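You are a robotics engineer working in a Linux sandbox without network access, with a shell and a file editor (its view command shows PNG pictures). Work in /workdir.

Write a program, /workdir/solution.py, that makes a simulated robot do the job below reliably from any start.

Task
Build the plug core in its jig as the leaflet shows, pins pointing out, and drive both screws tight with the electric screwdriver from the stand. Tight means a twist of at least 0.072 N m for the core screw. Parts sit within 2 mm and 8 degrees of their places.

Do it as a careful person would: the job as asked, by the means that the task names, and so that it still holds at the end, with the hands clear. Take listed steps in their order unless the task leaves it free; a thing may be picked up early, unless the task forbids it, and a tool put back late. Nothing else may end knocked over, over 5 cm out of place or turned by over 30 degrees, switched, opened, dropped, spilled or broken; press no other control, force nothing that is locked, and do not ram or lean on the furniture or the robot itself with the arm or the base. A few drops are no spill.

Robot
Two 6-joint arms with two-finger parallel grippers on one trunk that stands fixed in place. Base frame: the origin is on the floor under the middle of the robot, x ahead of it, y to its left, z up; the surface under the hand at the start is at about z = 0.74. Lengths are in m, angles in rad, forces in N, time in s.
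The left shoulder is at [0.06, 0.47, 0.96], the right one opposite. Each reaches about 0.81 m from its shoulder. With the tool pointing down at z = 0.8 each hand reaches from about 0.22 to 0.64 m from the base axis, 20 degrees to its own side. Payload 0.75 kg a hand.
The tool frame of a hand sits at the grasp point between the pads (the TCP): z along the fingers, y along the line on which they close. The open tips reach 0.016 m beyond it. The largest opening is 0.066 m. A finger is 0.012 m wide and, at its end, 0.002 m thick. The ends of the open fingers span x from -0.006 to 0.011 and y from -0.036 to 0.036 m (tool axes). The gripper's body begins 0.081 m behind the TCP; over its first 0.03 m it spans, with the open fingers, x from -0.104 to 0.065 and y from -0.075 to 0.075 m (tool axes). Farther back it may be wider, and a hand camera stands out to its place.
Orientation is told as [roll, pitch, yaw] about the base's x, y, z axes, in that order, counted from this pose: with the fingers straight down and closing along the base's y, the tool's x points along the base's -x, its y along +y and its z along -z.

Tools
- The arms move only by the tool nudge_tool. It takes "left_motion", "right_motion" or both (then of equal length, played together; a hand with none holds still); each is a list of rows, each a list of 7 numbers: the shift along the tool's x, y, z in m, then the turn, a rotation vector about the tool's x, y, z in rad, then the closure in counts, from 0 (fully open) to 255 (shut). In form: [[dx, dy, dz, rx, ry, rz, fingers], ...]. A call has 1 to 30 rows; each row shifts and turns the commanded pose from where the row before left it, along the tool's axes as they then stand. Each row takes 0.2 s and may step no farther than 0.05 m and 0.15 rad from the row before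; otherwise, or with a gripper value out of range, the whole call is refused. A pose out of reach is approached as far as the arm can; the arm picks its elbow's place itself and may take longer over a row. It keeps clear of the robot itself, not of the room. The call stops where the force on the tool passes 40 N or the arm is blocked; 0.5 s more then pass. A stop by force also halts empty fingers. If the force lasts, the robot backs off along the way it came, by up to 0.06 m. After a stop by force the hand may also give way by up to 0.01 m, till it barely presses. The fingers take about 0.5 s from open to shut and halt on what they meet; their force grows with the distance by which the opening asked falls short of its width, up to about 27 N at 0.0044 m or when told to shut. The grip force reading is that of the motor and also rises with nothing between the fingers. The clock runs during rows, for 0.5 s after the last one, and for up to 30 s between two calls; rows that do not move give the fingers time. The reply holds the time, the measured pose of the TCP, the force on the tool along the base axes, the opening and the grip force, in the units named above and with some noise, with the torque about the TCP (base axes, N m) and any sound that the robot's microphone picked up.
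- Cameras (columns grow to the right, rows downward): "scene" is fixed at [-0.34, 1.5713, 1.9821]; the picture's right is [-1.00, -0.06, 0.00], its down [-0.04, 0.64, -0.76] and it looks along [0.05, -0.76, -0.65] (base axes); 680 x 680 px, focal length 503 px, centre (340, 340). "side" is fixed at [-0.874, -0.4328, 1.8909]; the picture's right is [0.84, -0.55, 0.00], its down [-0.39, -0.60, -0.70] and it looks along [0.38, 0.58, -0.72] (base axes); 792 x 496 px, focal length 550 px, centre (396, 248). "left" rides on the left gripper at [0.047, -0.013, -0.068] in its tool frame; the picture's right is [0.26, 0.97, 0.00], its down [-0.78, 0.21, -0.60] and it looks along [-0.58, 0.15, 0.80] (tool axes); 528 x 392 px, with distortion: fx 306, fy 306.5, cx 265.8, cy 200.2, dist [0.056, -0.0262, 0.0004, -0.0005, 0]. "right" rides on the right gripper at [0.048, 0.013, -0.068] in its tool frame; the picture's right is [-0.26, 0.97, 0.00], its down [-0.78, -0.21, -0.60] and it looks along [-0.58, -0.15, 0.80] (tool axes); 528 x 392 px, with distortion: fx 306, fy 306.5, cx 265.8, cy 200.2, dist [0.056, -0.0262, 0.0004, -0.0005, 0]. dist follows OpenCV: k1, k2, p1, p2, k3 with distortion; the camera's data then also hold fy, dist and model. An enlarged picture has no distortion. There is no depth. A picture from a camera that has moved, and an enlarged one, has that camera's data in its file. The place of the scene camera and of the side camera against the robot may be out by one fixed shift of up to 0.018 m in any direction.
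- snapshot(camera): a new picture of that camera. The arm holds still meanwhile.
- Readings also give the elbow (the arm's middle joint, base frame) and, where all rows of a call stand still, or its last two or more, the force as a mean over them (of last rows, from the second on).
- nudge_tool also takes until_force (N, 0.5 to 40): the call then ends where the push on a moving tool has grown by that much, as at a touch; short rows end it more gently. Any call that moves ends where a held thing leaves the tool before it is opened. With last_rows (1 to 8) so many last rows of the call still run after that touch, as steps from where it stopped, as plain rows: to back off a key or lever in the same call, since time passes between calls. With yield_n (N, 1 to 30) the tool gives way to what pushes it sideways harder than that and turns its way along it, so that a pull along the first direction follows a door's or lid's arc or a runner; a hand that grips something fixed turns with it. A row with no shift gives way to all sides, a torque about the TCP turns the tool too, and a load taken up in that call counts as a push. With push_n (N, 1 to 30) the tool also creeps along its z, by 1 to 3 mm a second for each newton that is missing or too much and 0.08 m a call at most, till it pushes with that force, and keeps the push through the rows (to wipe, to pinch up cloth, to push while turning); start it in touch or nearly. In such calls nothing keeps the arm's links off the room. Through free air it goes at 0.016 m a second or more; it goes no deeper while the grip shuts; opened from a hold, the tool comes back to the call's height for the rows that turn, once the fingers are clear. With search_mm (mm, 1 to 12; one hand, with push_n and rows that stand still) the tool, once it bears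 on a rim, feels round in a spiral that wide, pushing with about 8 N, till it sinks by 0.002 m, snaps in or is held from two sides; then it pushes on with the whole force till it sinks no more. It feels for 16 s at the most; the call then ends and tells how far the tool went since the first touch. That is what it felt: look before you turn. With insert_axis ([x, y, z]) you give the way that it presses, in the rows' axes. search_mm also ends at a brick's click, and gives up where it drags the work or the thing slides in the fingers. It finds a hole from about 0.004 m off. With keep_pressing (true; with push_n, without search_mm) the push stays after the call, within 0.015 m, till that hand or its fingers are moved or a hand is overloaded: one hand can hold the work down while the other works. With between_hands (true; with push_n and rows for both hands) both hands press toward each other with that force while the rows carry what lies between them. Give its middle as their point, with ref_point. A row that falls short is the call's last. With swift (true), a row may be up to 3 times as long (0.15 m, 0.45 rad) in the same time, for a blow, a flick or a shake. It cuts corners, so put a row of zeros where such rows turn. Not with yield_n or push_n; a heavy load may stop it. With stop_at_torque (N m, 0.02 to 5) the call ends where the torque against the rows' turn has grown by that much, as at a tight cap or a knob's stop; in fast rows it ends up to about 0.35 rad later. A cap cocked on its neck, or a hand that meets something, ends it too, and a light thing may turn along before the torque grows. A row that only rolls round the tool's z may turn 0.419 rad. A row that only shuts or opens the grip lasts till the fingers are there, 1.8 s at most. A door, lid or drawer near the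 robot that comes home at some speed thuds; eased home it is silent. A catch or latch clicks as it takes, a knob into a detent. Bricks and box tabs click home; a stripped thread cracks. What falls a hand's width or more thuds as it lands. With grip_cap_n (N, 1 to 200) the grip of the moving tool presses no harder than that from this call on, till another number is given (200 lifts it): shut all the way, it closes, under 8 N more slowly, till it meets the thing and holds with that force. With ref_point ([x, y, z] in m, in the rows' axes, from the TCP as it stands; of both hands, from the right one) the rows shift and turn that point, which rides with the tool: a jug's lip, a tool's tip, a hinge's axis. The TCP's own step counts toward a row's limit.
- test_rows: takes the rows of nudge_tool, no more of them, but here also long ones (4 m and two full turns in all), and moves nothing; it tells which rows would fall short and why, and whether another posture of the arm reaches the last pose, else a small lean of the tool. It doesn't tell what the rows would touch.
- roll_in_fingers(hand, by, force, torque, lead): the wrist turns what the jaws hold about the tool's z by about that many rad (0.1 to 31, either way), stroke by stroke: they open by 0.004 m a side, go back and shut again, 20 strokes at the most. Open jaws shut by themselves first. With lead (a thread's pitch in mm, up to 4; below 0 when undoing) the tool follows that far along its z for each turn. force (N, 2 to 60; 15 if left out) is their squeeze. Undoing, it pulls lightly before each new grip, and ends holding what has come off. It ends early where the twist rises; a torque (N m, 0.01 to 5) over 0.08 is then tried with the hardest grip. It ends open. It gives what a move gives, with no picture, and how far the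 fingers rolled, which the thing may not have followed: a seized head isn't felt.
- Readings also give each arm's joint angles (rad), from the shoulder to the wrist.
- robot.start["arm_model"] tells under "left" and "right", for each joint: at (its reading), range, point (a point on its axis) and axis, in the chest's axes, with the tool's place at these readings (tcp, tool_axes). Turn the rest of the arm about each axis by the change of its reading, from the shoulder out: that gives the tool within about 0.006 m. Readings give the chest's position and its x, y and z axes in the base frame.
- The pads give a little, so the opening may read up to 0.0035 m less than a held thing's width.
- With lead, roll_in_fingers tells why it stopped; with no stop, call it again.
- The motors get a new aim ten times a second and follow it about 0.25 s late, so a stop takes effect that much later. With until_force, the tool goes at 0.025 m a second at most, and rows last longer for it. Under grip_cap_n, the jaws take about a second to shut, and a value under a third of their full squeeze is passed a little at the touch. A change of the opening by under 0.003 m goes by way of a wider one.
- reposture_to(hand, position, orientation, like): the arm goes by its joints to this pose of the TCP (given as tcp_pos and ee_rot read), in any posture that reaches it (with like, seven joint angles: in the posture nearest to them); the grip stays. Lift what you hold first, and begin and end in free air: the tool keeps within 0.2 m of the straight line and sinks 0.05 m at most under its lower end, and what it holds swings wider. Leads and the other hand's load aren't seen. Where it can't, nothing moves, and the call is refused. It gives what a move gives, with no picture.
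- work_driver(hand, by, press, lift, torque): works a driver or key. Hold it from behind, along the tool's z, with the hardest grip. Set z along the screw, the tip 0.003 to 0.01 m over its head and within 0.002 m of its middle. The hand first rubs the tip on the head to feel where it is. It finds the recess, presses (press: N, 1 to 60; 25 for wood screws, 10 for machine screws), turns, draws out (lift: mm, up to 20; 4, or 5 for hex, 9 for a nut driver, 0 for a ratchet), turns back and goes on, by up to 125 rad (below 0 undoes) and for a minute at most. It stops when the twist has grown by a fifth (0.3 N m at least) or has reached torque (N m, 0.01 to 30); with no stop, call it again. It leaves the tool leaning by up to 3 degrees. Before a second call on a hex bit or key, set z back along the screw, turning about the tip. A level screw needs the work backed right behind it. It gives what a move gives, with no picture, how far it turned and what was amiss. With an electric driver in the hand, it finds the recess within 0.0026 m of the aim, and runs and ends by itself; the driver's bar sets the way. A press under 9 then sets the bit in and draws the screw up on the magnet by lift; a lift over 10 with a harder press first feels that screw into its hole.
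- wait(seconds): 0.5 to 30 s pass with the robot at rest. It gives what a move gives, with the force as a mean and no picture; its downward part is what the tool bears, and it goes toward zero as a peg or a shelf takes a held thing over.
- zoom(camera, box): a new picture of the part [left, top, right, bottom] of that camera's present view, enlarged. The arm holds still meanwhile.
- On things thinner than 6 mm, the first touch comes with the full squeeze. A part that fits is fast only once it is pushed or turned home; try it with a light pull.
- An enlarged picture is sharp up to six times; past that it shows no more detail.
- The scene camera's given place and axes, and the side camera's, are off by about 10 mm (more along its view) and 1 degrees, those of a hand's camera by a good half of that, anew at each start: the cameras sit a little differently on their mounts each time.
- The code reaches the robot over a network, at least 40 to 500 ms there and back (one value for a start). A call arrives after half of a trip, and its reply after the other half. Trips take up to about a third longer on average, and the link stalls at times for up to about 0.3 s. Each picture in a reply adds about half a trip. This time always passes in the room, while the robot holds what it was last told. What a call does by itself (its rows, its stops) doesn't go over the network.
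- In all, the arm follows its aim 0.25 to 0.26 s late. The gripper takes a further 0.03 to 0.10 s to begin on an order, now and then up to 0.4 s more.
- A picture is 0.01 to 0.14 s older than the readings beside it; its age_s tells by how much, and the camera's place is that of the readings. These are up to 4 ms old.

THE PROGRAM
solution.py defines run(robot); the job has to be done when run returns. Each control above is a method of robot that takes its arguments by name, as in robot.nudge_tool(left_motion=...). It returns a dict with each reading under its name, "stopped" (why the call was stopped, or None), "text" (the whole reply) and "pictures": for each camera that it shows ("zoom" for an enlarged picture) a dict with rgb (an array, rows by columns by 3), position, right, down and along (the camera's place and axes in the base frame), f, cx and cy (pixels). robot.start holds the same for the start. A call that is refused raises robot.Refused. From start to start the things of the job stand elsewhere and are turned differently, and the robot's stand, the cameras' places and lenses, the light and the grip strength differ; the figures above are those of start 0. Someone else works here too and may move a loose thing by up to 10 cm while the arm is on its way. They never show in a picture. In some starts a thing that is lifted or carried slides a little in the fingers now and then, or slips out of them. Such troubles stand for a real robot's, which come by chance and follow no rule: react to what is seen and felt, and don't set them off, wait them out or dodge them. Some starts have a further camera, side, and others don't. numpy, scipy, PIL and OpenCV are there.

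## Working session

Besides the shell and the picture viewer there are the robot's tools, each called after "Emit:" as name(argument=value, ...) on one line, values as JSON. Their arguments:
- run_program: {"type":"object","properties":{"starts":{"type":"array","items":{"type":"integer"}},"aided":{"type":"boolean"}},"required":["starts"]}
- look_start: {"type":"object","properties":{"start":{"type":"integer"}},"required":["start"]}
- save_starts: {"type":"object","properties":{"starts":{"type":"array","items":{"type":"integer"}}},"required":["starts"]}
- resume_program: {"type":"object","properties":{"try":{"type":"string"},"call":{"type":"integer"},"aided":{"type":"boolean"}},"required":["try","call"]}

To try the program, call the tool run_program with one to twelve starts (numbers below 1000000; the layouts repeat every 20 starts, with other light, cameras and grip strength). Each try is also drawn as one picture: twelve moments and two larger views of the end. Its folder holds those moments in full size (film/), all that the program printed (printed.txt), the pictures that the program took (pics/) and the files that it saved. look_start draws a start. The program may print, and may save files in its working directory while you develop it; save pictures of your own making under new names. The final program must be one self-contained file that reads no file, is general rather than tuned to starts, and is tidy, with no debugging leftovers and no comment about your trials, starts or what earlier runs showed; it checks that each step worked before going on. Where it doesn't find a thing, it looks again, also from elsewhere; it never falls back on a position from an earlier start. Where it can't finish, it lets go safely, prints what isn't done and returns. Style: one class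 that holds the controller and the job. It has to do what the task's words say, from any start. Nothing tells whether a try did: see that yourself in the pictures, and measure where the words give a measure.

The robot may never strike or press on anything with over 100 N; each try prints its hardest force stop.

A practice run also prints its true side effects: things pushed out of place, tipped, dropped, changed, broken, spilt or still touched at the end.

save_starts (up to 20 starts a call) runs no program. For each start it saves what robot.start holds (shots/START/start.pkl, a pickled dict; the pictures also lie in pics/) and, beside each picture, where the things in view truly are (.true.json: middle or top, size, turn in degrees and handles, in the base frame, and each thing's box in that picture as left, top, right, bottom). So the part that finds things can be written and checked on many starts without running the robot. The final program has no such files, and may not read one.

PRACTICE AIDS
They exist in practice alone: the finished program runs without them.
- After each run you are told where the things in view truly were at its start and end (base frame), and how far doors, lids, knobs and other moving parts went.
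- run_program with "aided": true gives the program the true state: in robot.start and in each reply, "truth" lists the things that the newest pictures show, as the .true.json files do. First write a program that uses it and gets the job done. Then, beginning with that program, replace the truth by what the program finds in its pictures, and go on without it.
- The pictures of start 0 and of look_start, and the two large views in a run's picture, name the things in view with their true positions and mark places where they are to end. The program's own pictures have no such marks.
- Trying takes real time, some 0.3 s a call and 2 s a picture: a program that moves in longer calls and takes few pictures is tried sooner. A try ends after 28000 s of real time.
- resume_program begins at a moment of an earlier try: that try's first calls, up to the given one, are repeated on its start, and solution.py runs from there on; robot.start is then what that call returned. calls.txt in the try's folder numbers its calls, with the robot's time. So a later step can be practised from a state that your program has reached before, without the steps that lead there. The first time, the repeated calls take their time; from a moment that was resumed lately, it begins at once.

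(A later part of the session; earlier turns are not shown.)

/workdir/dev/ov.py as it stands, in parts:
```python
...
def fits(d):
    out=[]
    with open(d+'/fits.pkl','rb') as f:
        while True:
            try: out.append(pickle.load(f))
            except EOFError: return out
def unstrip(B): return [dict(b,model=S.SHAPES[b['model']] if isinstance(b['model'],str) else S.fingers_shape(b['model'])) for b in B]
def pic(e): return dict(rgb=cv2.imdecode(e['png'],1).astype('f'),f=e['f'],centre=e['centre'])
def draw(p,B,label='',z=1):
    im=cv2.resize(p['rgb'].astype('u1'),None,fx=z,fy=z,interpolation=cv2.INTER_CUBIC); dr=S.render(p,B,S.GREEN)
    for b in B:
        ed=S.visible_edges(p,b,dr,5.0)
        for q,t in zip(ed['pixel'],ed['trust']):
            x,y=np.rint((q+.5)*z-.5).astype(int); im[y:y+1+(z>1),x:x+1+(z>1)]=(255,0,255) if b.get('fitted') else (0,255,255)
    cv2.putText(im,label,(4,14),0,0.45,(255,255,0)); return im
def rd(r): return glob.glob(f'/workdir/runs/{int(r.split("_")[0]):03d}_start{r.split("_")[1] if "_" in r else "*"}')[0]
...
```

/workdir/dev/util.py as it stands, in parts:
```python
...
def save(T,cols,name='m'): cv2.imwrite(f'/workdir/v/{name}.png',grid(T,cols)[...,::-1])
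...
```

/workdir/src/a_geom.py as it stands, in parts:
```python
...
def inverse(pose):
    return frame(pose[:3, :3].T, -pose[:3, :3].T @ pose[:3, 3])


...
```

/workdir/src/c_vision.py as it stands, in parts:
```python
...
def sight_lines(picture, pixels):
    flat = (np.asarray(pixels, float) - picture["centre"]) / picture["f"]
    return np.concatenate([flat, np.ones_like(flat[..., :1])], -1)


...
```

```bash
cd /workdir && cat src/g_drive.py dev/harness.py dev/full.py dev/ed.py
```

```text
    # ------------------------------------------------------------ the screwdriver

    def head_of(self, name):
        return apply(self.pose_of(name), SCREW_LENGTH * MM * UP)

    def take_driver(self):
        """Draws the driver out of its stand, held from the side so that the camera looks down its shaft."""
        goals = [frame(about_z(angle * DEG), self.head_of("first screw")) for angle in range(0, 360, 10)]
        cost, hand, number, goal = self.plan_move("driver", goals)
        if not np.isfinite(cost):
            raise RuntimeError("no hand can bring the driver to the screws")
        grip, width = (GRIPS["driver"][key][number] for key in ("pose", "width"))
        self.driver_attitude = goals[goal][:3, :3]
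        self.set_fingers(hand, OPEN)
        self.travel(hand, self.pose_of("driver") @ grip @ at(0, 0, -50))
        for tolerance in (2 * MM, 1 * MM):
            if "driver" not in self.look_at(hand, "stand", 0.11):
                raise InterruptedError("the driver cannot be made out in its stand")
            self.approach(hand, self.pose_of("driver") @ grip, tolerance=tolerance, tries=4, stride=15 * MM)
        self.pinch(hand, "driver", width)
        self.load[hand] = DRIVER_WEIGHT
        self.approach(hand, raised(self.tool(hand), 0.08), self.local["driver"][:3, 3], 3 * MM, 2)

    def bit_at(self, point, attitude):
        return frame(attitude, point) @ inverse(self.local["driver"])

    def see_bit(self, hand, target):
        """Measures how the driver sits in the fingers and where the target is under its bit."""
        picture = self.picture(hand, apply(self.pose_of("driver"), 0.06 * UP), 0.05)
        for held in (HELD, LOOSE):
            if {"driver", target} <= self.study(hand, picture, {**self.doubts_about(hand, target), "driver": held}):
                return
        raise InterruptedError(f"the driver cannot be made out over the {target}")

    def drive(self, name):
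        """Sets the bit into the screw's head and presses, which starts the motor, till the screw is down."""
        if self.base["driver"] not in HANDS:
            self.take_driver()
        hand = self.base["driver"]

        def goal(height):
            return self.bit_at(self.head_of(name) + height * MM * UP, self.driver_attitude)

        def bit():
            return self.local["driver"][:3, 3]

        def offset():
            return (self.pose_of("driver")[:3, 3] - self.head_of(name)) / MM

        def press(force, level, rows):
            self.load[hand] = DRIVER_WEIGHT - force
            self.steer(hand, [self.joints_for(hand, goal(level))] * rows, False)

        def felt():
            return self.reading.get(hand + "_mean force", self.reading[hand + "_contact_force"])[2] + DRIVER_WEIGHT

        def check_bit():
            self.see_bit(hand, "cover")
            self.probe("check")
            if length(offset()[:2]) > 3:
                raise InterruptedError(f"the bit is not in the head of the {name}")

        self.travel(hand, goal(20))
        for level in (5, 2):
            self.see_bit(hand, "cover")
            self.approach(hand, goal(level), bit(), level * 0.35 * MM)
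        self.load[hand] = 0
        self.stir(hand, [goal(-3)] * 8, [MM] * 7 + [0], bit())
        check_bit()
        start = offset()[2]
        press(DRIVING_PRESS / 3, start - 3, 1)
        self.note_seated(name, "cover", SEATS[name][1] @ at(0, 0, -SCREW_TRAVEL))
        press(DRIVING_PRESS - 3, start - 5, 15)
        press(DRIVING_PRESS - 3 + np.clip(DRIVING_PRESS - felt(), 0, 8), start - 5, 6)
        firm = felt() > DRIVING_PRESS - 4
        log("FELT", felt())
        press(0, offset()[2] - 1, 1)
        check_bit()
        self.steer(hand, [self.joints_for(hand, raised(self.tool(hand), 30 * MM))], False)
        self.see_bit(hand, "cover")
        self.probe("up")
        if not firm or self.local[name][2, 3] - self.socket[name][2, 3] > SCREW_TRAVEL * MM * 0.6:
            raise InterruptedError(f"the {name} has not come tight")

    def return_driver(self):
        hand = self.base["driver"]

        def goal(height):
            return raised(self.pose_of("stand"), height * MM) @ inverse(self.local["driver"])

        self.travel(hand, goal(STAND_TOP + 20))
        for level in (8, 4):
            self.see_bit(hand, "stand")
            self.approach(hand, goal(STAND_TOP + level), self.local["driver"][:3, 3], level * 0.25 * MM, 4)
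        self.stir(hand, [goal(STAND_TOP - depth) for depth in range(0, 15, 2)], np.zeros(8))
        if self.pose_of("driver")[2, 3] > TABLE + (STAND_TOP - 7) * MM:
            raise InterruptedError("the bit missed the hole of the stand")
        self.approach(hand, goal(10), self.local["driver"][:3, 3], 3 * MM, 1)
        self.approach(hand, goal(5.5), tolerance=1 * MM, tries=3, stride=2.5 * MM)
        self.load[hand] = 0
        for opening in (self.opening(hand) + 3, OPEN):
            self.set_fingers(hand, opening)
        self.note_seated("driver", "stand", DRIVER_SOCKET)
        self.approach(hand, self.tool(hand) @ at(0, 0, -55), tolerance=5 * MM, tries=1, stride=15 * MM)
        if "driver" not in self.look_at(hand, "stand", 0.11):
            raise RuntimeError("the driver does not stand in its stand")

    # ------------------------------------------------------------ the job as a whole

    def get_clear(self):
        """After a mishap: lifts the hands off the work, and lays down or gives up what they hold."""
        for hand in set(HANDS) - self.parked:
            held = next((name for name, base in self.base.items() if base == hand), None)
            if held and self.opening(hand) < 1:
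                self.forget(held)
                held = None
            self.load[hand] = DRIVER_WEIGHT * (held == "driver")
            if apply(self.tool(hand), TIP)[2] < TABLE + 0.06 or held:
                self.rise(hand, 7 * MM, HOVER)
            if held and held != "driver":
                self.lay_aside(held, hand)
            if held != "driver":
                self.set_fingers(hand, OPEN)

    def lay_aside(self, name, hand):
        """Sets the held part on a free spot of the table in whichever attitude the hand manages best."""
        maps = self.obstacles()
        poses = np.array([frame(about_z(yaw * DEG), spot) @ rest for spot in self.free_spots(name)
                          for rest in resting_poses(kind_of(name)) for yaw in range(0, 360, 15)])
        tools = poses @ inverse(self.local[name])
        costs = np.minimum(strain(self.joints_for(hand, tools)), 99) - 2 * poses[:, 2, 2]
        costs -= 3000 * np.minimum(self.clearance(hand, tools, self.opening(hand) + 10, maps), 0)
        self.set_down(name, hand, poses[costs.argmin()])

    def persist(self, step, *arguments):
        """Does a step, and after a mishap gets clear and does it again."""
        for attempt in range(8):
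            try:
                if attempt:
                    self.get_clear()
                return step(*arguments)
            except InterruptedError as mishap:
                print("Trying again:", mishap)
        raise RuntimeError("too many mishaps in one step")

    def work(self):
        self.persist(self.survey)
        for name in FIXTURES:
            self.persist(self.find, name)
        self.persist(self.look_into_holder)
        for name in SEATS:
            self.persist(self.fit, name)
            self.done.append(name)
        for name in SCREWS:
            self.persist(self.drive, name)
        self.persist(self.return_driver)
        for hand in set(HANDS) - self.parked:
            self.park(hand)
# ---- development harness (not part of the final program)
import pickle, time, os, traceback
np.set_printoptions(precision=2,suppress=True,linewidth=200)
LOG=[None]; LAST=[None]; NCALL=[0]; JOB=[None]
def log(*a):
    if LOG[0] is None: LOG[0]=open('log.txt','w')
    print(f'[{NCALL[0]}]',*a,file=LOG[0],flush=True)
def ps(T): return '(%.1f %.1f %.1f | %.1f %.1f %.1f)'%(*(T[:3,3]*1000),*Rotation.from_matrix(T[:3,:3]).as_euler('xyz',degrees=True))
def ss(v): return '(%.1f %.1f %.1f | %.1f %.1f %.1f)'%tuple(v/spread(1,1,1,1,1,1))
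class Counted:
    def __init__(s,r): s.r=r; s.start=r.start; s.Refused=r.Refused; s.moves=[]
    def __getattr__(s,n):
        def f(**k):
            out=getattr(s.r,n)(**k); NCALL[0]+=1
            if out.get('stopped'): log('STOPPED',out['stopped'])
            t=out['text']
            for key in ('heard','sound','microphone'):
                if key in t.lower(): i=t.lower().find(key); log('SOUND',t[max(0,i-30):i+120].replace('\n',' ')); break
            if out.get('truth'):
                for q in out['truth']: TRUTH[q['name']]=q
                TRUTH['all']=out['truth']
            return out
        return f
TRUTH={}
_track=track
def track(picture,bodies,groups):
    out=_track(picture,bodies,groups); TRACKS.append((picture,bodies,groups,out)); return out
TRACKS=[]
def dump(tag):
    if not TRACKS: return ''
    picture,bodies,groups,out=max(TRACKS,key=lambda t:evidence(t[3][0])); TRACKS.clear()
    key=lambda m: next((k for k,v in SHAPES.items() if v is m),None) or float(np.min(abs(m['points'][:,1]))*2000-.4)
    strip=lambda B:[{**{k:v for k,v in b.items() if k!='edges'},'model':key(b['model'])} for b in B]
    with open('fits.pkl','ab') as f: pickle.dump(dict(n=NCALL[0],tag=tag,png=cv2.imencode('.jpg',picture['rgb'].astype('u1'),[1,97,cv2.IMWRITE_JPEG_SAMPLING_FACTOR,cv2.IMWRITE_JPEG_SAMPLING_FACTOR_444])[1],f=picture['f'],centre=picture['centre'],bodies=strip(bodies),groups=groups,out=strip(out[0])),f)
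    return ' '.join('%s %.2f/%d %s'%(b['name'],b['match'],b['shown'],ss(out[1][b['name']]['step'])) for b in out[0] if b['fitted'] and b['shown']>0)
class Dev(PlugCoreJob):
    def study(s,hand,picture,doubts,*a,**k):
        TRACKS.clear(); r=super().study(hand,picture,doubts,*a,**k); log('  study',hand[0],dump('study')); return r
    def recognise(s,hand,wide,votes,point,name):
        TRACKS.clear(); t=time.process_time(); r=super().recognise(hand,wide,votes,point,name); log('  recognise',hand[0],name,point[:2]*1000,r,dump('recognise'),'%.1fs'%(time.process_time()-t)); return r
    def find_mount(s,hand):
        TRACKS.clear(); r=super().find_mount(hand); log('mount',hand,[('%.2f'%t[3][0][0]['match'],ss(t[3][1]['fingers']['step'])) for t in TRACKS]); dump('mount'); return r
    def send(s,hand,aims,**k):
        r=super().send(hand,aims,**k)
        with open('moves.pkl','ab') as f: pickle.dump(dict(n=NCALL[0],hand=hand,rows=len(aims),aim=s.aim[hand],u=s.joints[hand],tool=s.tool(hand),bias=s.bias[hand],F=s.reading[hand+'_contact_force'],M=s.reading[hand+'_ft_torque'],w=s.opening(hand),t=s.reading['time_s'],held=[n for n,b in s.base.items() if b==hand]),f)
        return r
    def approach(s,hand,goal,point=TIP,*a,**k):
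        n=NCALL[0]; r=super().approach(hand,goal,point,*a,**k); log('  approach',NCALL[0]-n,ss(gap_between(s.tool(hand),goal,point))); return r
    def travel(s,hand,goal):
        r=super().travel(hand,goal); log(' travel',hand[0],s.joints[hand],ss(gap_between(s.tool(hand),goal,TIP))); return r
    def stir(s,hand,poses,radii,point=TIP):
        super().stir(hand,poses,radii,point)
        for n,b in s.base.items():
            if b==hand and n in SEATS and SEATS[n][0] in s.base: log('    stir',ss(min((step_between(s.pose_of(SEATS[n][0])@q,s.pose_of(n)) for q in s.seats_of(n)),key=lambda v:abs(v[5]))),s.reading[hand+'_contact_force'])
    def plan_move(s,name,goals):
        t=time.process_time(); r=super().plan_move(name,goals); G=GRIPS[kind_of(name)]; log('PLAN',name,'%.1f'%r[0],r[1],ps(G['pose'][r[2]]),G['width'][r[2]],r[3],'%.1fs'%(time.process_time()-t)); return r
    def plan_stopover(s,name,goals):
        t=time.process_time(); r=super().plan_stopover(name,goals); G=GRIPS[kind_of(name)]; log('PLAN STOPOVER',name,r[0],ps(G['pose'][r[1]]),G['width'][r[1]],ps(r[2]),'%.1fs'%(time.process_time()-t)); return r
    def pinch(s,hand,name,width):
        try: super().pinch(hand,name,width)
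        finally: log('  pinch',name,width,'%.1f'%s.opening(hand))
    def sits_right(s,hand,name):
        r=super().sits_right(hand,name); log(' SITS',name,r,ss(step_between(s.socket[name],s.local[name]))); return r
    def probe(s,tag):
        hand=s.base['driver']; p=s.picture(hand,apply(s.pose_of('driver'),(0,0,.003)),.012)
        B,G=s.scene(hand,{'driver':HELD}); TRACKS.clear(); TRACKS.append((p,B,G,(B,G))); dump(tag)
        log('S',tag,min(((s.pose_of('driver')[:3,3]-s.head_of(n))*1000 for n in SCREWS),key=length),s.reading[hand+'_contact_force'],[(q.get('pivot') or q['centre'],q.get('tilt'),q.get('yaw',q.get('now'))) for q in TRUTH.get('all',[]) if q['name'].endswith(('screw','shaft','driver'))])
    def persist(s,step,*a):
        def wrapped_step(*a):
            try: return step(*a)
            except InterruptedError as e: log('MISHAP',e); s.checkpoint('mishap'); raise
        log('STEP',step.__name__,*a); r=super().persist(wrapped_step,*a); s.checkpoint(step.__name__); return r
    def checkpoint(s,tag):
        if tag in('fit','mishap','failed'): log('TRUTH',[(q['name'][-7:],*[round(v*1000) for v in q['centre']],q.get('yaw'),q.get('tilt')) for q in TRUTH.get('all',[]) if abs(q['centre'][1])<.46 and not q['name'].endswith(('leaflet','shaft',': o'))])
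        log('CHECKPOINT',tag,'t=%.0f'%s.reading['time_s']); d={k:v for k,v in s.__dict__.items() if k not in('robot','overviews')}; d['reading']={k:v for k,v in s.reading.items() if k!='pictures'}
        d['lens']={h:dict(s.robot.start['pictures'][h],rgb=np.zeros((392,528,0))) for h in HANDS}
        pickle.dump(d,open(f'state{NCALL[0]}.pkl','wb'))
    @classmethod
    def resume(cls,robot,run,n):
        s=cls.__new__(cls); d=pickle.load(open(f'/workdir/runs/{run}/state{n}.pkl','rb')); s.robot=Counted(robot); s.robot.start=dict(robot.start,pictures=d.pop('lens')); s.__dict__.update(d); s.overviews=[]; NCALL[0]=n; s.done=[k for k in SEATS if s.base.get(k)==SEATS[k][0]]; return s
    def report(s):
        for n in s.base: log('MAP',n,s.base[n],ps(s.pose_of(n)))
        for h in HANDS: log('ERR',h,s.estimate[s.slots[h]][:8]/DEG,ss(s.estimate[s.slots[h]][8:14]),'bias',s.bias[h]*1000)
def run(robot):
    j=Dev(Counted(robot))
    try: j.work(); log('FINISHED')
    except Exception: log('FAILED',traceback.format_exc()); print(traceback.format_exc()[-300:]); j.checkpoint('failed')
    j.report()
def sub(f,a,b):
    f='/workdir/'+f; s=open(f).read(); assert s.count(a)==1,(f,s.count(a),a); open(f,'w').write(s.replace(a,b,1))
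def span(f,a,b,new):
    f='/workdir/'+f; s=open(f).read(); assert s.count(a)==1,(f,s.count(a),a); i=s.index(a); k=s.index(b,i+1) if b else len(s); open(f,'w').write(s[:i]+new+s[k:])
A,B,C,D,E,F,G,H='src/a_geom.py src/b_shapes.py src/c_vision.py src/d_arm.py src/e_job.py src/f_handle.py src/g_drive.py dev/harness.py'.split()
```

```bash
cd /workdir && ls runs/027_start21 | head -30; ./lg 27_21 25 140 200 "CHECKPOINT|MAP" | head -70
```

```text
calls.txt
film
film.png
fits.pkl
log.txt
moves.pkl
pics
printed.txt
solution.py
state177.pkl
state44.pkl
state49.pkl
state88.pkl
[25]recognise r cover [666.74 -85.74] False cover 0.25/721 (-9.6 6.0 -9.9|-7.6 -4.6 5.0) 0.6s
[26]recognise r cover [640.91 -39.43] False cover 0.27/825 (29.8 -5.0 4.5|-3.1 -2.3 30.6) 0.4s
[27]travel r [0.77 0.02 1.58 0.02 1.58 0.62] (0.3 0.1 -1.6|-0.3 0.3 0.2)
[28]study r stand 1.00/207 (1.3 2.0 -0.8|0.1 -0.0 0.4)
[29]recognise r shell [670.08 -54.38] False shell 0.22/812 (8.2 -1.3 -5.9|-1.6 0.6 -11.7) 0.5s
[29]recognise r shell [ 208.68 -172.31] False  0.1s
[29]recognise r shell [333.74  17.97] False  0.1s
[30]recognise r cover [670.04 -54.57] False cover 0.23/846 (11.6 3.1 -3.6|-2.3 0.0 14.6) 0.5s
[30]recognise r cover [ 208.67 -172.43] False  0.1s
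[30]recognise r cover [333.73  17.82] False  0.1s
[32]travel l [-0.77  0.04  1.59 -0.08  1.64 -0.63] (0.4 -0.3 2.7|-0.3 -0.2 -0.1)
[36]mount left [('0.96', '(1.6 -3.4 3.0|-0.3 -0.2 -0.2)'), ('0.97', '(1.6 -3.3 3.0|-0.3 -0.0 -0.3)')]
[37]study l jig 1.00/382 (26.1 10.3 0.5|-0.3 -0.5 -2.2)
[38]recognise l tray [405.28 324.11] True tray 0.95/729 (0.9 -0.1 -6.3|0.0 0.2 2.0) 0.2s
[39]recognise l shell [444.64 353.44] True shell 0.95/1955 (1.1 -0.7 -4.3|0.1 1.0 2.6) 0.5s
[39]recognise l cover [252.4   25.89] False  0.1s
[40]recognise l cover [390.74 284.35] True cover 0.93/828 (0.6 -2.6 -0.9|-0.5 0.1 23.0) 0.5s
[41]travel l [-0.99  0.36  1.22 -0.11  1.65 -0.83] (0.2 0.8 1.3|-0.1 -0.1 0.2)
[42]study l stand 1.00/270 (-2.1 0.9 -0.1|-0.7 -0.2 -0.4)
[42]study l jig 1.00/355 (-2.0 4.3 -0.3|0.0 0.1 -0.7)
[43]travel l [-1.11  0.79  0.54 -0.13  1.88 -0.98] (-0.1 -0.5 1.0|-0.1 0.0 0.0)
[44]study l holder 1.00/419 (-0.5 1.5 1.7|1.1 0.4 -0.1)
[44]study l stand 0.99/340 (0.6 -1.3 0.4|-0.3 0.0 0.0)
[44]study l jig 1.00/350 (-0.8 2.1 -1.1|0.1 -0.2 -0.4)
[44]STEP find holder
[44]STEP find tray
[44]STEP find stand
[44]STEP find jig
[44]STEP look_into_holder
[48]travel r [ 1.01  0.89  1.02 -0.05  1.17 -0.  ] (0.8 1.1 -0.7|0.0 -0.1 0.1)
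[49]study r holder 0.99/1029 (0.9 -1.4 -1.4|0.4 -0.6 -0.0)
[49]study r holder 0.98/1024 (-0.0 0.0 -0.1|0.1 -0.2 -0.0) 1fork 0.85/153 (0.1 -0.0|0.4) 2fork 0.91/160 (-0.0 0.1|-0.1) divider 0.98/195 (-0.2 -0.2|0.3) carrier 0.95/365 (-0.2 0.4|1.3) 1screw 0.91/105
[49]study r holder 0.99/1024 (0.1 0.0 0.1|0.0 0.3 -0.1) 1fork 0.08/174 (0.7 0.2|-0.3) 2fork 0.25/193 (0.7 -1.2|-0.9) divider 0.18/160 (0.0 -1.8|-0.5) carrier 0.24/335 (0.0 -1.9|-4.0) 1screw 0.13/85 (0
[49]STEP fit shell
[49]PLAN shell inf left (9.2 -11.0 12.1|180.0 -48.0 130.0) 50 0 0.1s
[49]PLAN STOPOVER shell left (3.2 -2.7 20.3|180.0 0.0 140.0) 50 (260.2 0.0 740.0|0.0 0.0 0.0) 1.9s
[54]travel l [-0.29  0.65  1.7  -0.01  0.8   2.48] (2.1 -0.7 2.7|-0.3 -0.5 -0.4)
[55]study l shell 0.90/2287 (-5.9 4.9 3.8|-0.1 -0.2 0.5)
[59]approach 3 (-1.0 -0.4 0.7|0.0 0.0 0.0)
[60]study l shell 0.90/3455 (-0.3 -0.1 0.3|-0.2 -0.3 0.1)
[66]approach 6 (-0.5 0.1 -0.1|-0.1 -0.1 -0.0)
[67]pinch shell 50 48.5
[70]approach 3 (0.6 -0.0 -0.1|-0.0 -0.2 0.0)
[71]approach 1 (-0.6 0.5 -0.2|0.1 0.3 -0.0)
[73]travel l [-1.15  0.95  1.11 -0.02  1.07 -0.43] (-1.6 0.9 -2.5|0.2 0.3 0.4)
[74]study l holder 0.98/518 (-2.6 2.6 -1.9|0.8 0.2 0.5)
[75]study l shell 0.82/3415 (2.0 -0.0 0.5|0.5 -0.6 0.2)
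[78]approach 3 (-0.3 -0.2 0.1|-0.1 0.1 -0.2)
[79]stir (140.7 -252.2 -13.4|0.0 -0.3 91.2) [-0.8, 1.7, 5.2]
[81]SOUND , 1.0, 0.0], [0.0, 0.0, 1.0]] heard: thud, thud
[83]approach 2 (0.0 -0.3 0.7|-0.0 0.0 -0.0)
[84]approach 1 (1.3 -0.7 1.4|-0.1 -0.2 -0.1)
[84]PLAN shell 0.2 left (2.6 0.0 20.7|180.0 6.0 180.0) 50 0 0.1s
[86]travel l [-1.18  0.92  1.18  0.1   1.   -1.22] (-1.0 1.3 -3.5|0.3 0.3 0.3)
[87]study l shell 0.07/2150 (-4.1 -0.3 0.9|0.0 0.0 -0.6)
[88]study l shell 0.08/1665 (-4.7 -2.9 2.2|0.0 -0.0 -1.4)
[88]MISHAP the shell is not where it was
[88]TRUTH [('e shell', 336, 33, 6, 55.0, 0), ('e cover', 398, 282, 752, -112.0, 0), ('ct fork', 392, 44, 752, -84.0, 0), ('ct fork', 397, -8, 752, -84.0, 0), ('divider', 403, -62, 752, -84.0, 0), (' c
[90]approach 2 (1.2 -1.1 1.3|-0.4 -0.1 -0.1)
[91]approach 1 (1.4 -0.5 0.3|0.3 0.0 -0.1)
[96]travel r [ 1.22  0.98  0.72 -0.06  1.65  0.  ] (0.3 0.8 1.1|0.2 -0.0 0.3)
[97]study r holder 1.00/583 (0.8 -0.4 -0.3|0.3 0.0 -0.1)
[98]recognise r shell [480.05 116.71] False shell 0.40/550 (5.4 2.1 6.6|-0.8 -1.4 -2.2) 0.6s
[98]recognise r shell [261.12 -79.17] False  0.1s
[98]recognise r shell [ 257.74 -101.74] False  0.1s
[102]travel l [-1.18  0.63  1.35 -0.02  1.15  0.  ] (-1.5 0.6 -3.0|0.3 0.2 -0.1)
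[103]study l holder 0.99/516 (-0.6 1.2 -0.4|0.9 0.2 0.3)
[103]recognise l shell [237.66 -14.2 ] False  0.1s
[103]recognise l shell [ 563.99 -146.88] False  0.1s
[103]recognise l shell [233.8  -61.21] False  0.1s
```

View /workdir/runs/027_start21/film.png

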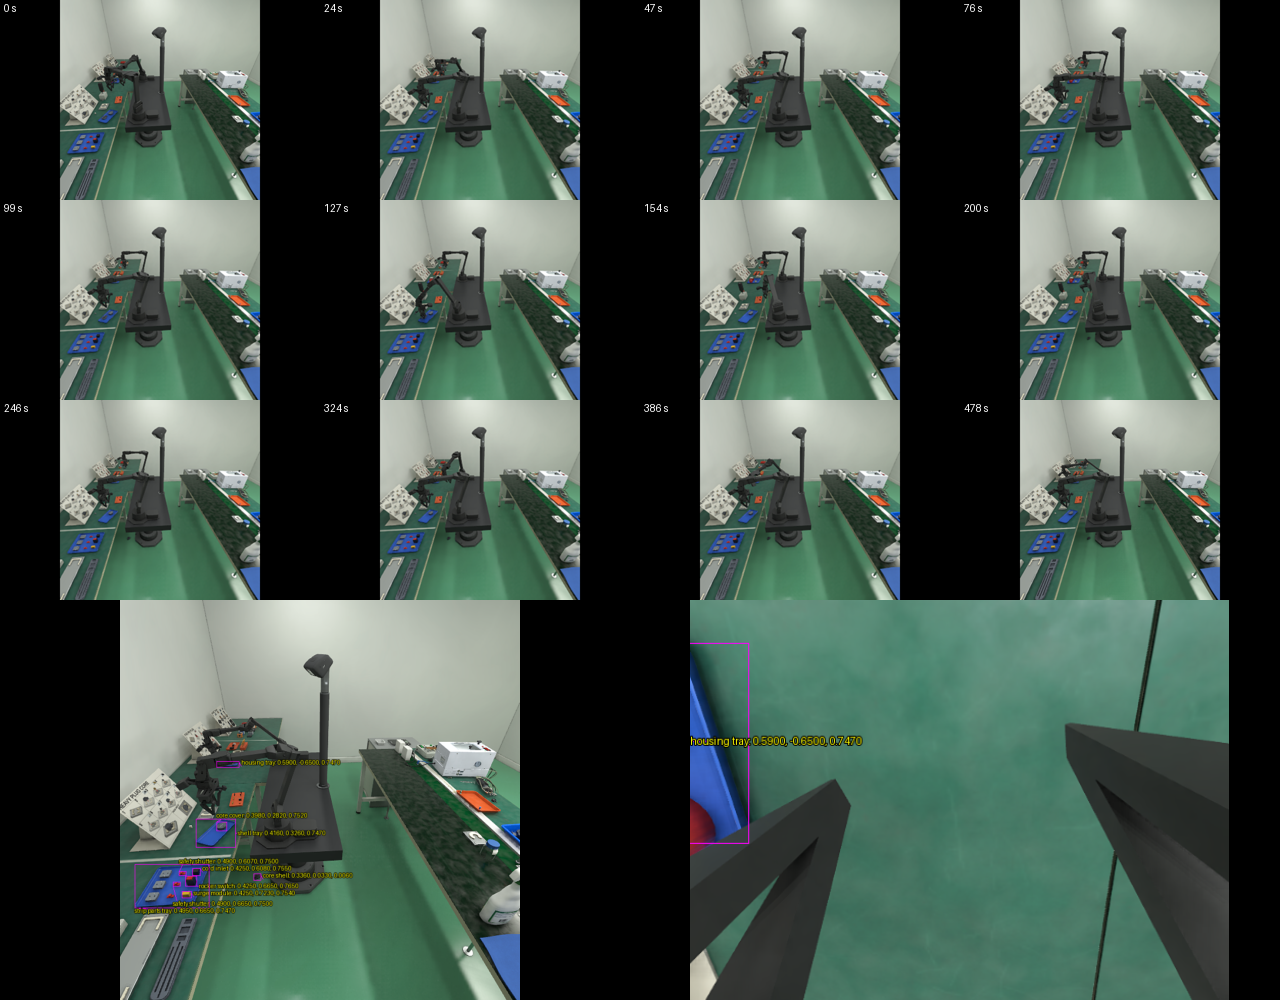

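```bash
cd /workdir && cat dev/top.py dev/util.py dev/lay.py dev/ov.py; ls runs/027_start21/pics | head -50; ls shots; ls shots/1 shots/1/pics
```

```text
import pickle,json,numpy as np,cv2
def proj(p,P):
    d=P-p['position']; x=d@p['right'];y=d@p['down'];z=d@p['along']
    x=x/z;y=y/z
    ok=(z>0.01)&(x*x+y*y<1.6)
    if 'dist' in p:
        k1,k2,p1,p2,k3=p['dist'];r2=x*x+y*y;k=1+k1*r2+k2*r2*r2
        x,y=x*k+2*p1*x*y+p2*(r2+2*x*x),y*k+p1*(r2+2*y*y)+2*p2*x*y
    return np.where(ok,x*p['f']+p['cx'],-99).astype('f'),np.where(ok,y*p.get('fy',p['f'])+p['cy'],-99).astype('f')
res=0.0025
X,Y=np.meshgrid(np.arange(0.8,0.15,-res),np.arange(0.55,-0.45,-res),indexing='ij')
P=np.stack([X,Y,0*X+0.75],-1)
T=[]
for s in range(20):
    d=pickle.load(open(f'shots/{s}/start.pkl','rb'))
    ims=[cv2.remap(d['pictures'][c]['rgb'],*proj(d['pictures'][c],P),cv2.INTER_LINEAR) for c in ('left','right')]
    im=np.where((ims[0].max(2)>ims[1].max(2)*0.6)[...,None],ims[0],ims[1]).copy()
    for x in np.arange(0.2,0.8,0.1):
        for y in np.arange(-0.4,0.55,0.1):
            cv2.circle(im,(int((0.55-y)/res),int((0.8-x)/res)),3 if abs(x-0.4)<.01 and abs(y)<.01 else 1,(255,0,0),-1)
    cv2.putText(im,str(s),(5,20),0,0.7,(255,255,0),2)
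    T.append(im)
cv2.imwrite('v/tops.png',np.vstack([np.hstack(T[i:i+4]) for i in range(0,20,4)])[...,::-1])
import pickle,glob,cv2,numpy as np,json
from scipy.spatial.transform import Rotation as Ro
np.set_printoptions(precision=3,suppress=True,linewidth=200)
def rundir(n,s='*'): return glob.glob(f'/workdir/runs/{n:03d}_start{s}')[0]
def load(n,s='*'):
    d=rundir(n,s); log=pickle.load(open(d+'/log.pkl','rb'))
    fs=sorted([f for f in glob.glob(d+'/pics/*.png') if not f.split('/')[-1].startswith('000_')],key=lambda f:int(f.split('/')[-1].split('_')[0]))
    es=[e for e in log if e['pics']]; fs=fs[len(fs)-len(es):]
    for e,f in zip(es,fs):
        p=list(e['pics'].values())[0]; p['rgb']=cv2.imread(f)[...,::-1].copy(); e['pic']=p; e['file']=f
    return log,es
def proj(p,P):
    d=P-p['position']; x=d@p['right'];y=d@p['down'];z=d@p['along']
    x=x/z;y=y/z
    if 'dist' in p:
        k1,k2,p1,p2,k3=p['dist'];r2=x*x+y*y;k=1+k1*r2+k2*r2*r2
        x,y=x*k+2*p1*x*y+p2*(r2+2*x*x),y*k+p1*(r2+2*y*y)+2*p2*x*y
    return (x*p['f']+p['cx']).astype('f'),(y*p.get('fy',p['f'])+p['cy']).astype('f')
def grid(T,cols):
    H=max(t.shape[0] for t in T);W=max(t.shape[1] for t in T)
    T=[np.pad(t,((0,H-t.shape[0]),(0,W-t.shape[1]),(0,0))) for t in T]
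    while len(T)%cols: T.append(T[0]*0)
    return np.vstack([np.hstack(T[i:i+cols]) for i in range(0,len(T),cols)])
def save(T,cols,name='m'): cv2.imwrite(f'/workdir/v/{name}.png',grid(T,cols)[...,::-1])
def rect(p,T,xr,yr,s,tick=10):
    X,Y=np.meshgrid(np.arange(xr[0],xr[1],1/s),np.arange(yr[1],yr[0],-1/s))
    P=np.stack([X,Y,0*X],-1)/1000@T[:3,:3].T+T[:3,3]
    im=cv2.remap(p['rgb'],*proj(p,P),cv2.INTER_CUBIC)
    for x in range(-200,201,tick):
        for y in range(-200,201,tick):
            cv2.circle(im,(int(round((x-xr[0])*s)),int(round((yr[1]-y)*s))),3 if x==0==y else 1,(255,0,255),-1)
    return im
def P_(p,yaw=0):
    T=np.eye(4);T[:3,:3]=Ro.from_euler('z',yaw,degrees=True).as_matrix();T[:3,3]=p;return T
def plot(series,W=800,H=250,title='',xs=None,lim=None):
    im=np.full((H,W,3),255,'u1'); cols=[(0,0,0),(255,0,0),(0,150,0),(0,0,255),(200,0,200),(0,170,170),(220,140,0),(130,130,130)]
    al=np.concatenate([np.ravel(s) for s in series]); lo,hi=lim or (np.nanmin(al),np.nanmax(al)); hi+=1e-9
    fy=lambda v:(H-8-(np.asarray(v)-lo)/(hi-lo)*(H-26))
    if lo<0<hi: cv2.line(im,(0,int(fy(0))),(W,int(fy(0))),(200,200,200))
    for k,s in enumerate(series):
        x=np.linspace(5,W-5,len(s)) if xs is None else 5+(np.asarray(xs)-np.min(xs))/np.ptp(xs)*(W-10)
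        pts=np.c_[x,fy(s)].astype('i4')
        if xs is None: cv2.polylines(im,[pts],False,cols[k%8],1,cv2.LINE_AA)
        for p in pts: cv2.circle(im,tuple(map(int,p)),1 if xs is None else 2,cols[k%8],-1)
    cv2.putText(im,f'{title} [{lo:.3g},{hi:.3g}]',(4,13),0,0.45,(0,0,0)); cv2.rectangle(im,(0,0),(W-1,H-1),(0,0,0)); return im
import sys,json,glob,pickle; sys.path[:0]=['/workdir','/workdir/dev']
from solution import *
class Fake:
    def __init__(s,k): s.start=pickle.load(open(f'/workdir/shots/{k}/start.pkl','rb'))
def layout(k):
    T={}
    for f in glob.glob(f'/workdir/shots/{k}/pics/*true.json'):
        d=json.load(open(f))
        for q in (d if isinstance(d,list) else d.get('things',d)): T[q['name']]=q
    j=PlugCoreJob(Fake(k))
    def put(n,t,z,off=(0,0)):
        if t in T:
            q=T[t]; j.note_standing(n,frame(about_z(q['yaw']*DEG),(*q['centre'][:2],z))@at(*off,0))
    put('holder','core parts holder',TABLE); put('tray','shell tray',TABLE); put('stand','electric cross screwdriver',TABLE); put('leaflet','core leaflet',TABLE,(0,-96))
    put('shell','core shell',.744,(-5,0)); put('cover','core cover',.744,(-4,0)); put('cutout','thermal cutout',TABLE)
    j.note_standing('jig',frame(about_z(-np.pi/2),j.pose_of('stand')[:3,3]+(-.068,.22,0))); j.base['driver'],j.local['driver']='stand',at(0,0,6)
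    for n,(x,y) in POCKETS.items():
        if n not in j.base: j.base[n],j.local[n]='holder',at(x,y,4)
    return j,T
if __name__=='__main__':
  for k in range(20):
    j,T=layout(k); s=''
    xy=lambda n:'%s(%d,%d,%d)'%(n[:3],*(j.pose_of(n)[:2,3]*1000),yaw_of(j.pose_of(n))/DEG) if n in j.base else n+'?'
    s=' '.join(map(xy,('holder','tray','jig','cutout','leaflet')))+' |'
    for n in SEATS:
        if n not in j.base: s+=' ?'; j.base[n],j.local[n]=SEATS[n]; continue
        c,h,g,_=j.plan_move(n,[j.pose_of(SEATS[n][0])@q for q in j.seats_of(n)]); s+=' %s%.1f'%(h[0],c); j.base[n],j.local[n]=SEATS[n]
    c,h,g,_=j.plan_move('driver',[j.pose_of('first screw')@at(0,0,21)@frame(about_z(a*DEG)) for a in range(0,360,10)])
    print(k,s,'drv %s%.1f'%(h[0],c),g)
# overlay viewer: python dev/ov.py RUN [call numbers...]
import sys; sys.path[:0]=['/workdir','/workdir/dev']
from util import *
import solution as S
def fits(d):
    out=[]
    with open(d+'/fits.pkl','rb') as f:
        while True:
            try: out.append(pickle.load(f))
            except EOFError: return out
def unstrip(B): return [dict(b,model=S.SHAPES[b['model']] if isinstance(b['model'],str) else S.fingers_shape(b['model'])) for b in B]
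def pic(e): return dict(rgb=cv2.imdecode(e['png'],1).astype('f'),f=e['f'],centre=e['centre'])
def draw(p,B,label='',z=1):
    im=cv2.resize(p['rgb'].astype('u1'),None,fx=z,fy=z,interpolation=cv2.INTER_CUBIC); dr=S.render(p,B,S.GREEN)
    for b in B:
        ed=S.visible_edges(p,b,dr,5.0)
        for q,t in zip(ed['pixel'],ed['trust']):
            x,y=np.rint((q+.5)*z-.5).astype(int); im[y:y+1+(z>1),x:x+1+(z>1)]=(255,0,255) if b.get('fitted') else (0,255,255)
    cv2.putText(im,label,(4,14),0,0.45,(255,255,0)); return im
def rd(r): return glob.glob(f'/workdir/runs/{int(r.split("_")[0]):03d}_start{r.split("_")[1] if "_" in r else "*"}')[0]
if __name__=='__main__':
    F=fits(rd(sys.argv[1])); ns=[int(a) for a in sys.argv[2:]]
    T=[draw(pic(e),unstrip(e['out']),f"{e['n']} "+' '.join('%s %.2f'%(b['name'][-6:],b['match']) for b in e['out'] if b['fitted'] and b['shown']>0),2 if len(ns)<3 else 1) for e in F if e['n'] in ns]
    save(T,min(3,len(T)) if len(T)!=4 else 2)
000_left.json
000_left.png
000_right.json
000_right.png
000_scene.json
000_scene.png
000_side.json
000_side.png
007_zoom.json
007_zoom.png
010_zoom.json
010_zoom.png
011_zoom.json
011_zoom.png
012_zoom.json
012_zoom.png
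013_zoom.json
013_zoom.png
014_zoom.json
014_zoom.png
015_zoom.json
015_zoom.png
016_zoom.json
016_zoom.png
018_zoom.json
018_zoom.png
019_zoom.json
019_zoom.png
020_zoom.json
020_zoom.png
021_zoom.json
021_zoom.png
022_zoom.json
022_zoom.png
024_zoom.json
024_zoom.png
027_zoom.json
027_zoom.png
028_zoom.json
028_zoom.png
029_zoom.json
029_zoom.png
030_zoom.json
030_zoom.png
031_zoom.json
031_zoom.png
034_zoom.json
034_zoom.png
035_zoom.json
035_zoom.png
0
1
10
11
12
13
14
15
16
17
18
19
2
3
4
5
6
7
8
9
shots/1:
pics
start.pkl

shots/1/pics:
000_left.json
000_left.png
000_left.true.json
000_right.json
000_right.png
000_right.true.json
000_scene.json
000_scene.png
000_scene.true.json
000_side.json
000_side.png
000_side.true.json
```

```bash
cd /workdir && python - <<'E'
import sys; sys.path[:0]=['dev']
from ov import *
T=[]
for s in (20,21,22,24,25,26):
    F=[e for e in fits(rd(f'27_{s}')) if e['f']<330 and e['n']<46]
    ns=sorted({e['n'] for e in F}); print(s,ns)
    e=[e for e in F if e['n']==ns[-1]][0]
    T.append(draw(pic(e),unstrip(e['out']),f"{s} {e['n']}"))
save(T,3)
E
```

```text
20 [8, 15, 27, 35, 37]
21 [8, 22, 28, 36, 37, 42, 44]
22 [9, 16, 27, 35, 37]
24 [9, 19, 23, 29, 32, 34]
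25 [9, 19, 24, 32, 39]
26 [9, 21, 26, 34, 40, 42]
```

View /workdir/v/m.png

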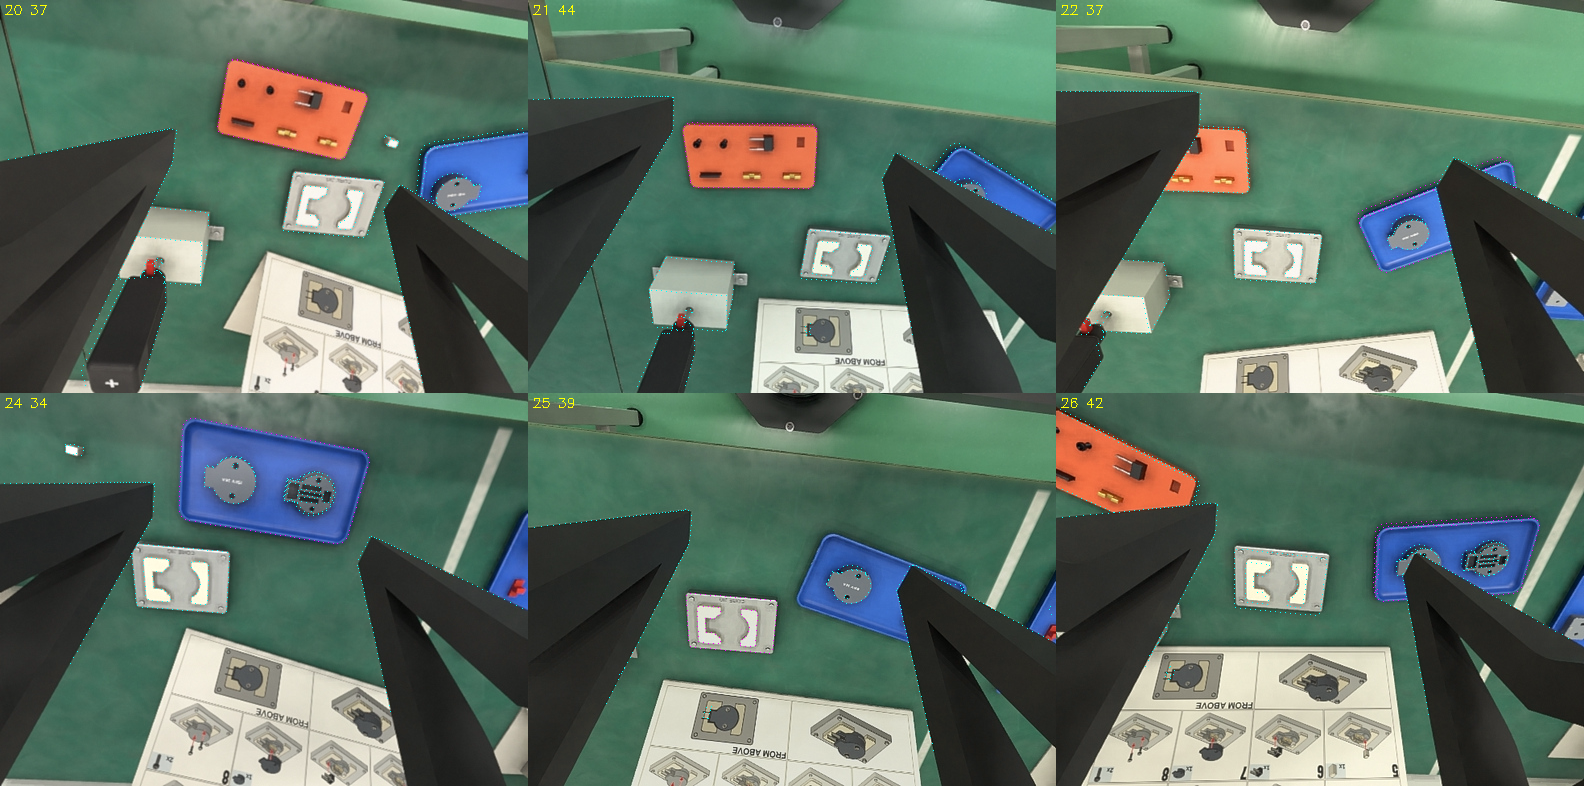

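```bash
cd /workdir && python - <<'E'
import sys; sys.path[:0]=['dev']
from ov import *
for s,n,px in ((21,44,[(20,60),(262,88),(520,122)]),(22,37,[(10,75),(262,100),(520,126)]),(25,39,[(10,34),(262,62),(520,88)])):
    e=[e for e in fits(rd(f'27_{s}')) if e['n']==n][0]; J=[b for b in e['out'] if b['name']=='jig'][0]['pose']; Ci=S.inverse(J)
    for p in px:
        d=Ci[:3,:3]@S.sight_lines(pic(e),p); print(s,(Ci[:3,3]-d*Ci[2,3]/d[2])*1000)
E
grep -n -E "MISHAP|PLAN|STOPPED|SITS" runs/027_start22/log.txt | cut -c1-160; cat dev/mv.py
```

```text
21 [ 382.8  -230.92    0.  ]
21 [ 109.68 -232.7     0.  ]
21 [-221.22 -229.87    0.  ]
22 [ 242.81 -224.61    0.  ]
22 [ -37.64 -227.02    0.  ]
22 [-364.05 -229.34    0.  ]
25 [ 213.14 -228.1     0.  ]
25 [ -60.99 -229.55    0.  ]
25 [-371.77 -234.13    0.  ]
59:[42] PLAN shell 2.3 left (-12.5 -1.1 14.9 | 180.0 -36.0 5.0) 50 0 0.1s
80:[80]  SITS shell True (-0.1 0.2 0.0 | -0.0 -0.0 -0.8)
84:[80] PLAN first fork 2.2 right (0.0 -12.5 22.6 | 180.0 -36.0 90.0) 22 0 0.1s
103:[119]  SITS first fork True (-0.2 0.7 -0.0 | -0.0 0.0 -0.2)
107:[119] PLAN second fork 1.8 right (0.0 -12.5 22.6 | 180.0 -36.0 90.0) 22 0 0.1s
128:[155]  SITS second fork True (0.2 -1.5 -0.0 | 0.0 0.0 0.1)
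132:[155] PLAN divider 2.3 right (0.0 -13.5 21.2 | 180.0 -42.0 90.0) 26 0 0.1s
139:[170] MISHAP the fingers missed the divider
144:[174] PLAN divider 2.3 right (0.0 -13.5 21.2 | 180.0 -42.0 90.0) 26 0 0.1s
162:[209] STOPPED stopped in row 1 (right hand): the force on the tool passed its limit at 45 N (the readings are from after the stop); the commanded pose is no
163:[210] MISHAP stopped in row 1 (right hand): the force on the tool passed its limit at 45 N (the readings are from after the stop); the commanded pose is now
170:[219] STOPPED stopped in row 1 (right hand): the force on the tool passed its limit at 42 N (the readings are from after the stop); the commanded pose is no
175:[227] STOPPED stopped in row 1 (right hand): the force on the tool passed its limit at 48 N (the readings are from after the stop); the commanded pose is no
180:[235] STOPPED stopped in row 1 (right hand): the force on the tool passed its limit at 44 N (the readings are from after the stop); the commanded pose is no
185:[243] STOPPED stopped in row 1 (right hand): the force on the tool passed its limit at 45 N (the readings are from after the stop); the commanded pose is no
190:[251] STOPPED stopped in row 1 (right hand): the force on the tool passed its limit at 48 N (the readings are from after the stop); the commanded pose is no
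195:[259] STOPPED stopped in row 1 (right hand): the force on the tool passed its limit at 44 N (the readings are from after the stop); the commanded pose is no
import sys; sys.path[:0]=['/workdir','/workdir/dev']
from ov import *
def moves(d):
    out=[]
    with open(d+'/moves.pkl','rb') as f:
        while True:
            try: out.append(pickle.load(f))
            except EOFError: return out
if __name__=='__main__':
    M=[m for m in moves(rd(sys.argv[1])) if int(sys.argv[2])<=m['n']<=int(sys.argv[3])]
    U=np.array([m['u'] for m in M]); A=np.array([m['aim']+S.sag(m['hand'],m['u']) for m in M]); B=np.array([m['bias'] for m in M]); u0=U.mean(0)
    save([plot([(U[:,k]-u0[k])*1000,(A[:,k]-u0[k])*1000,B[:,k]*1000],W=780,H=300,title=f'j{k+1}') for k in range(6)],2)
```

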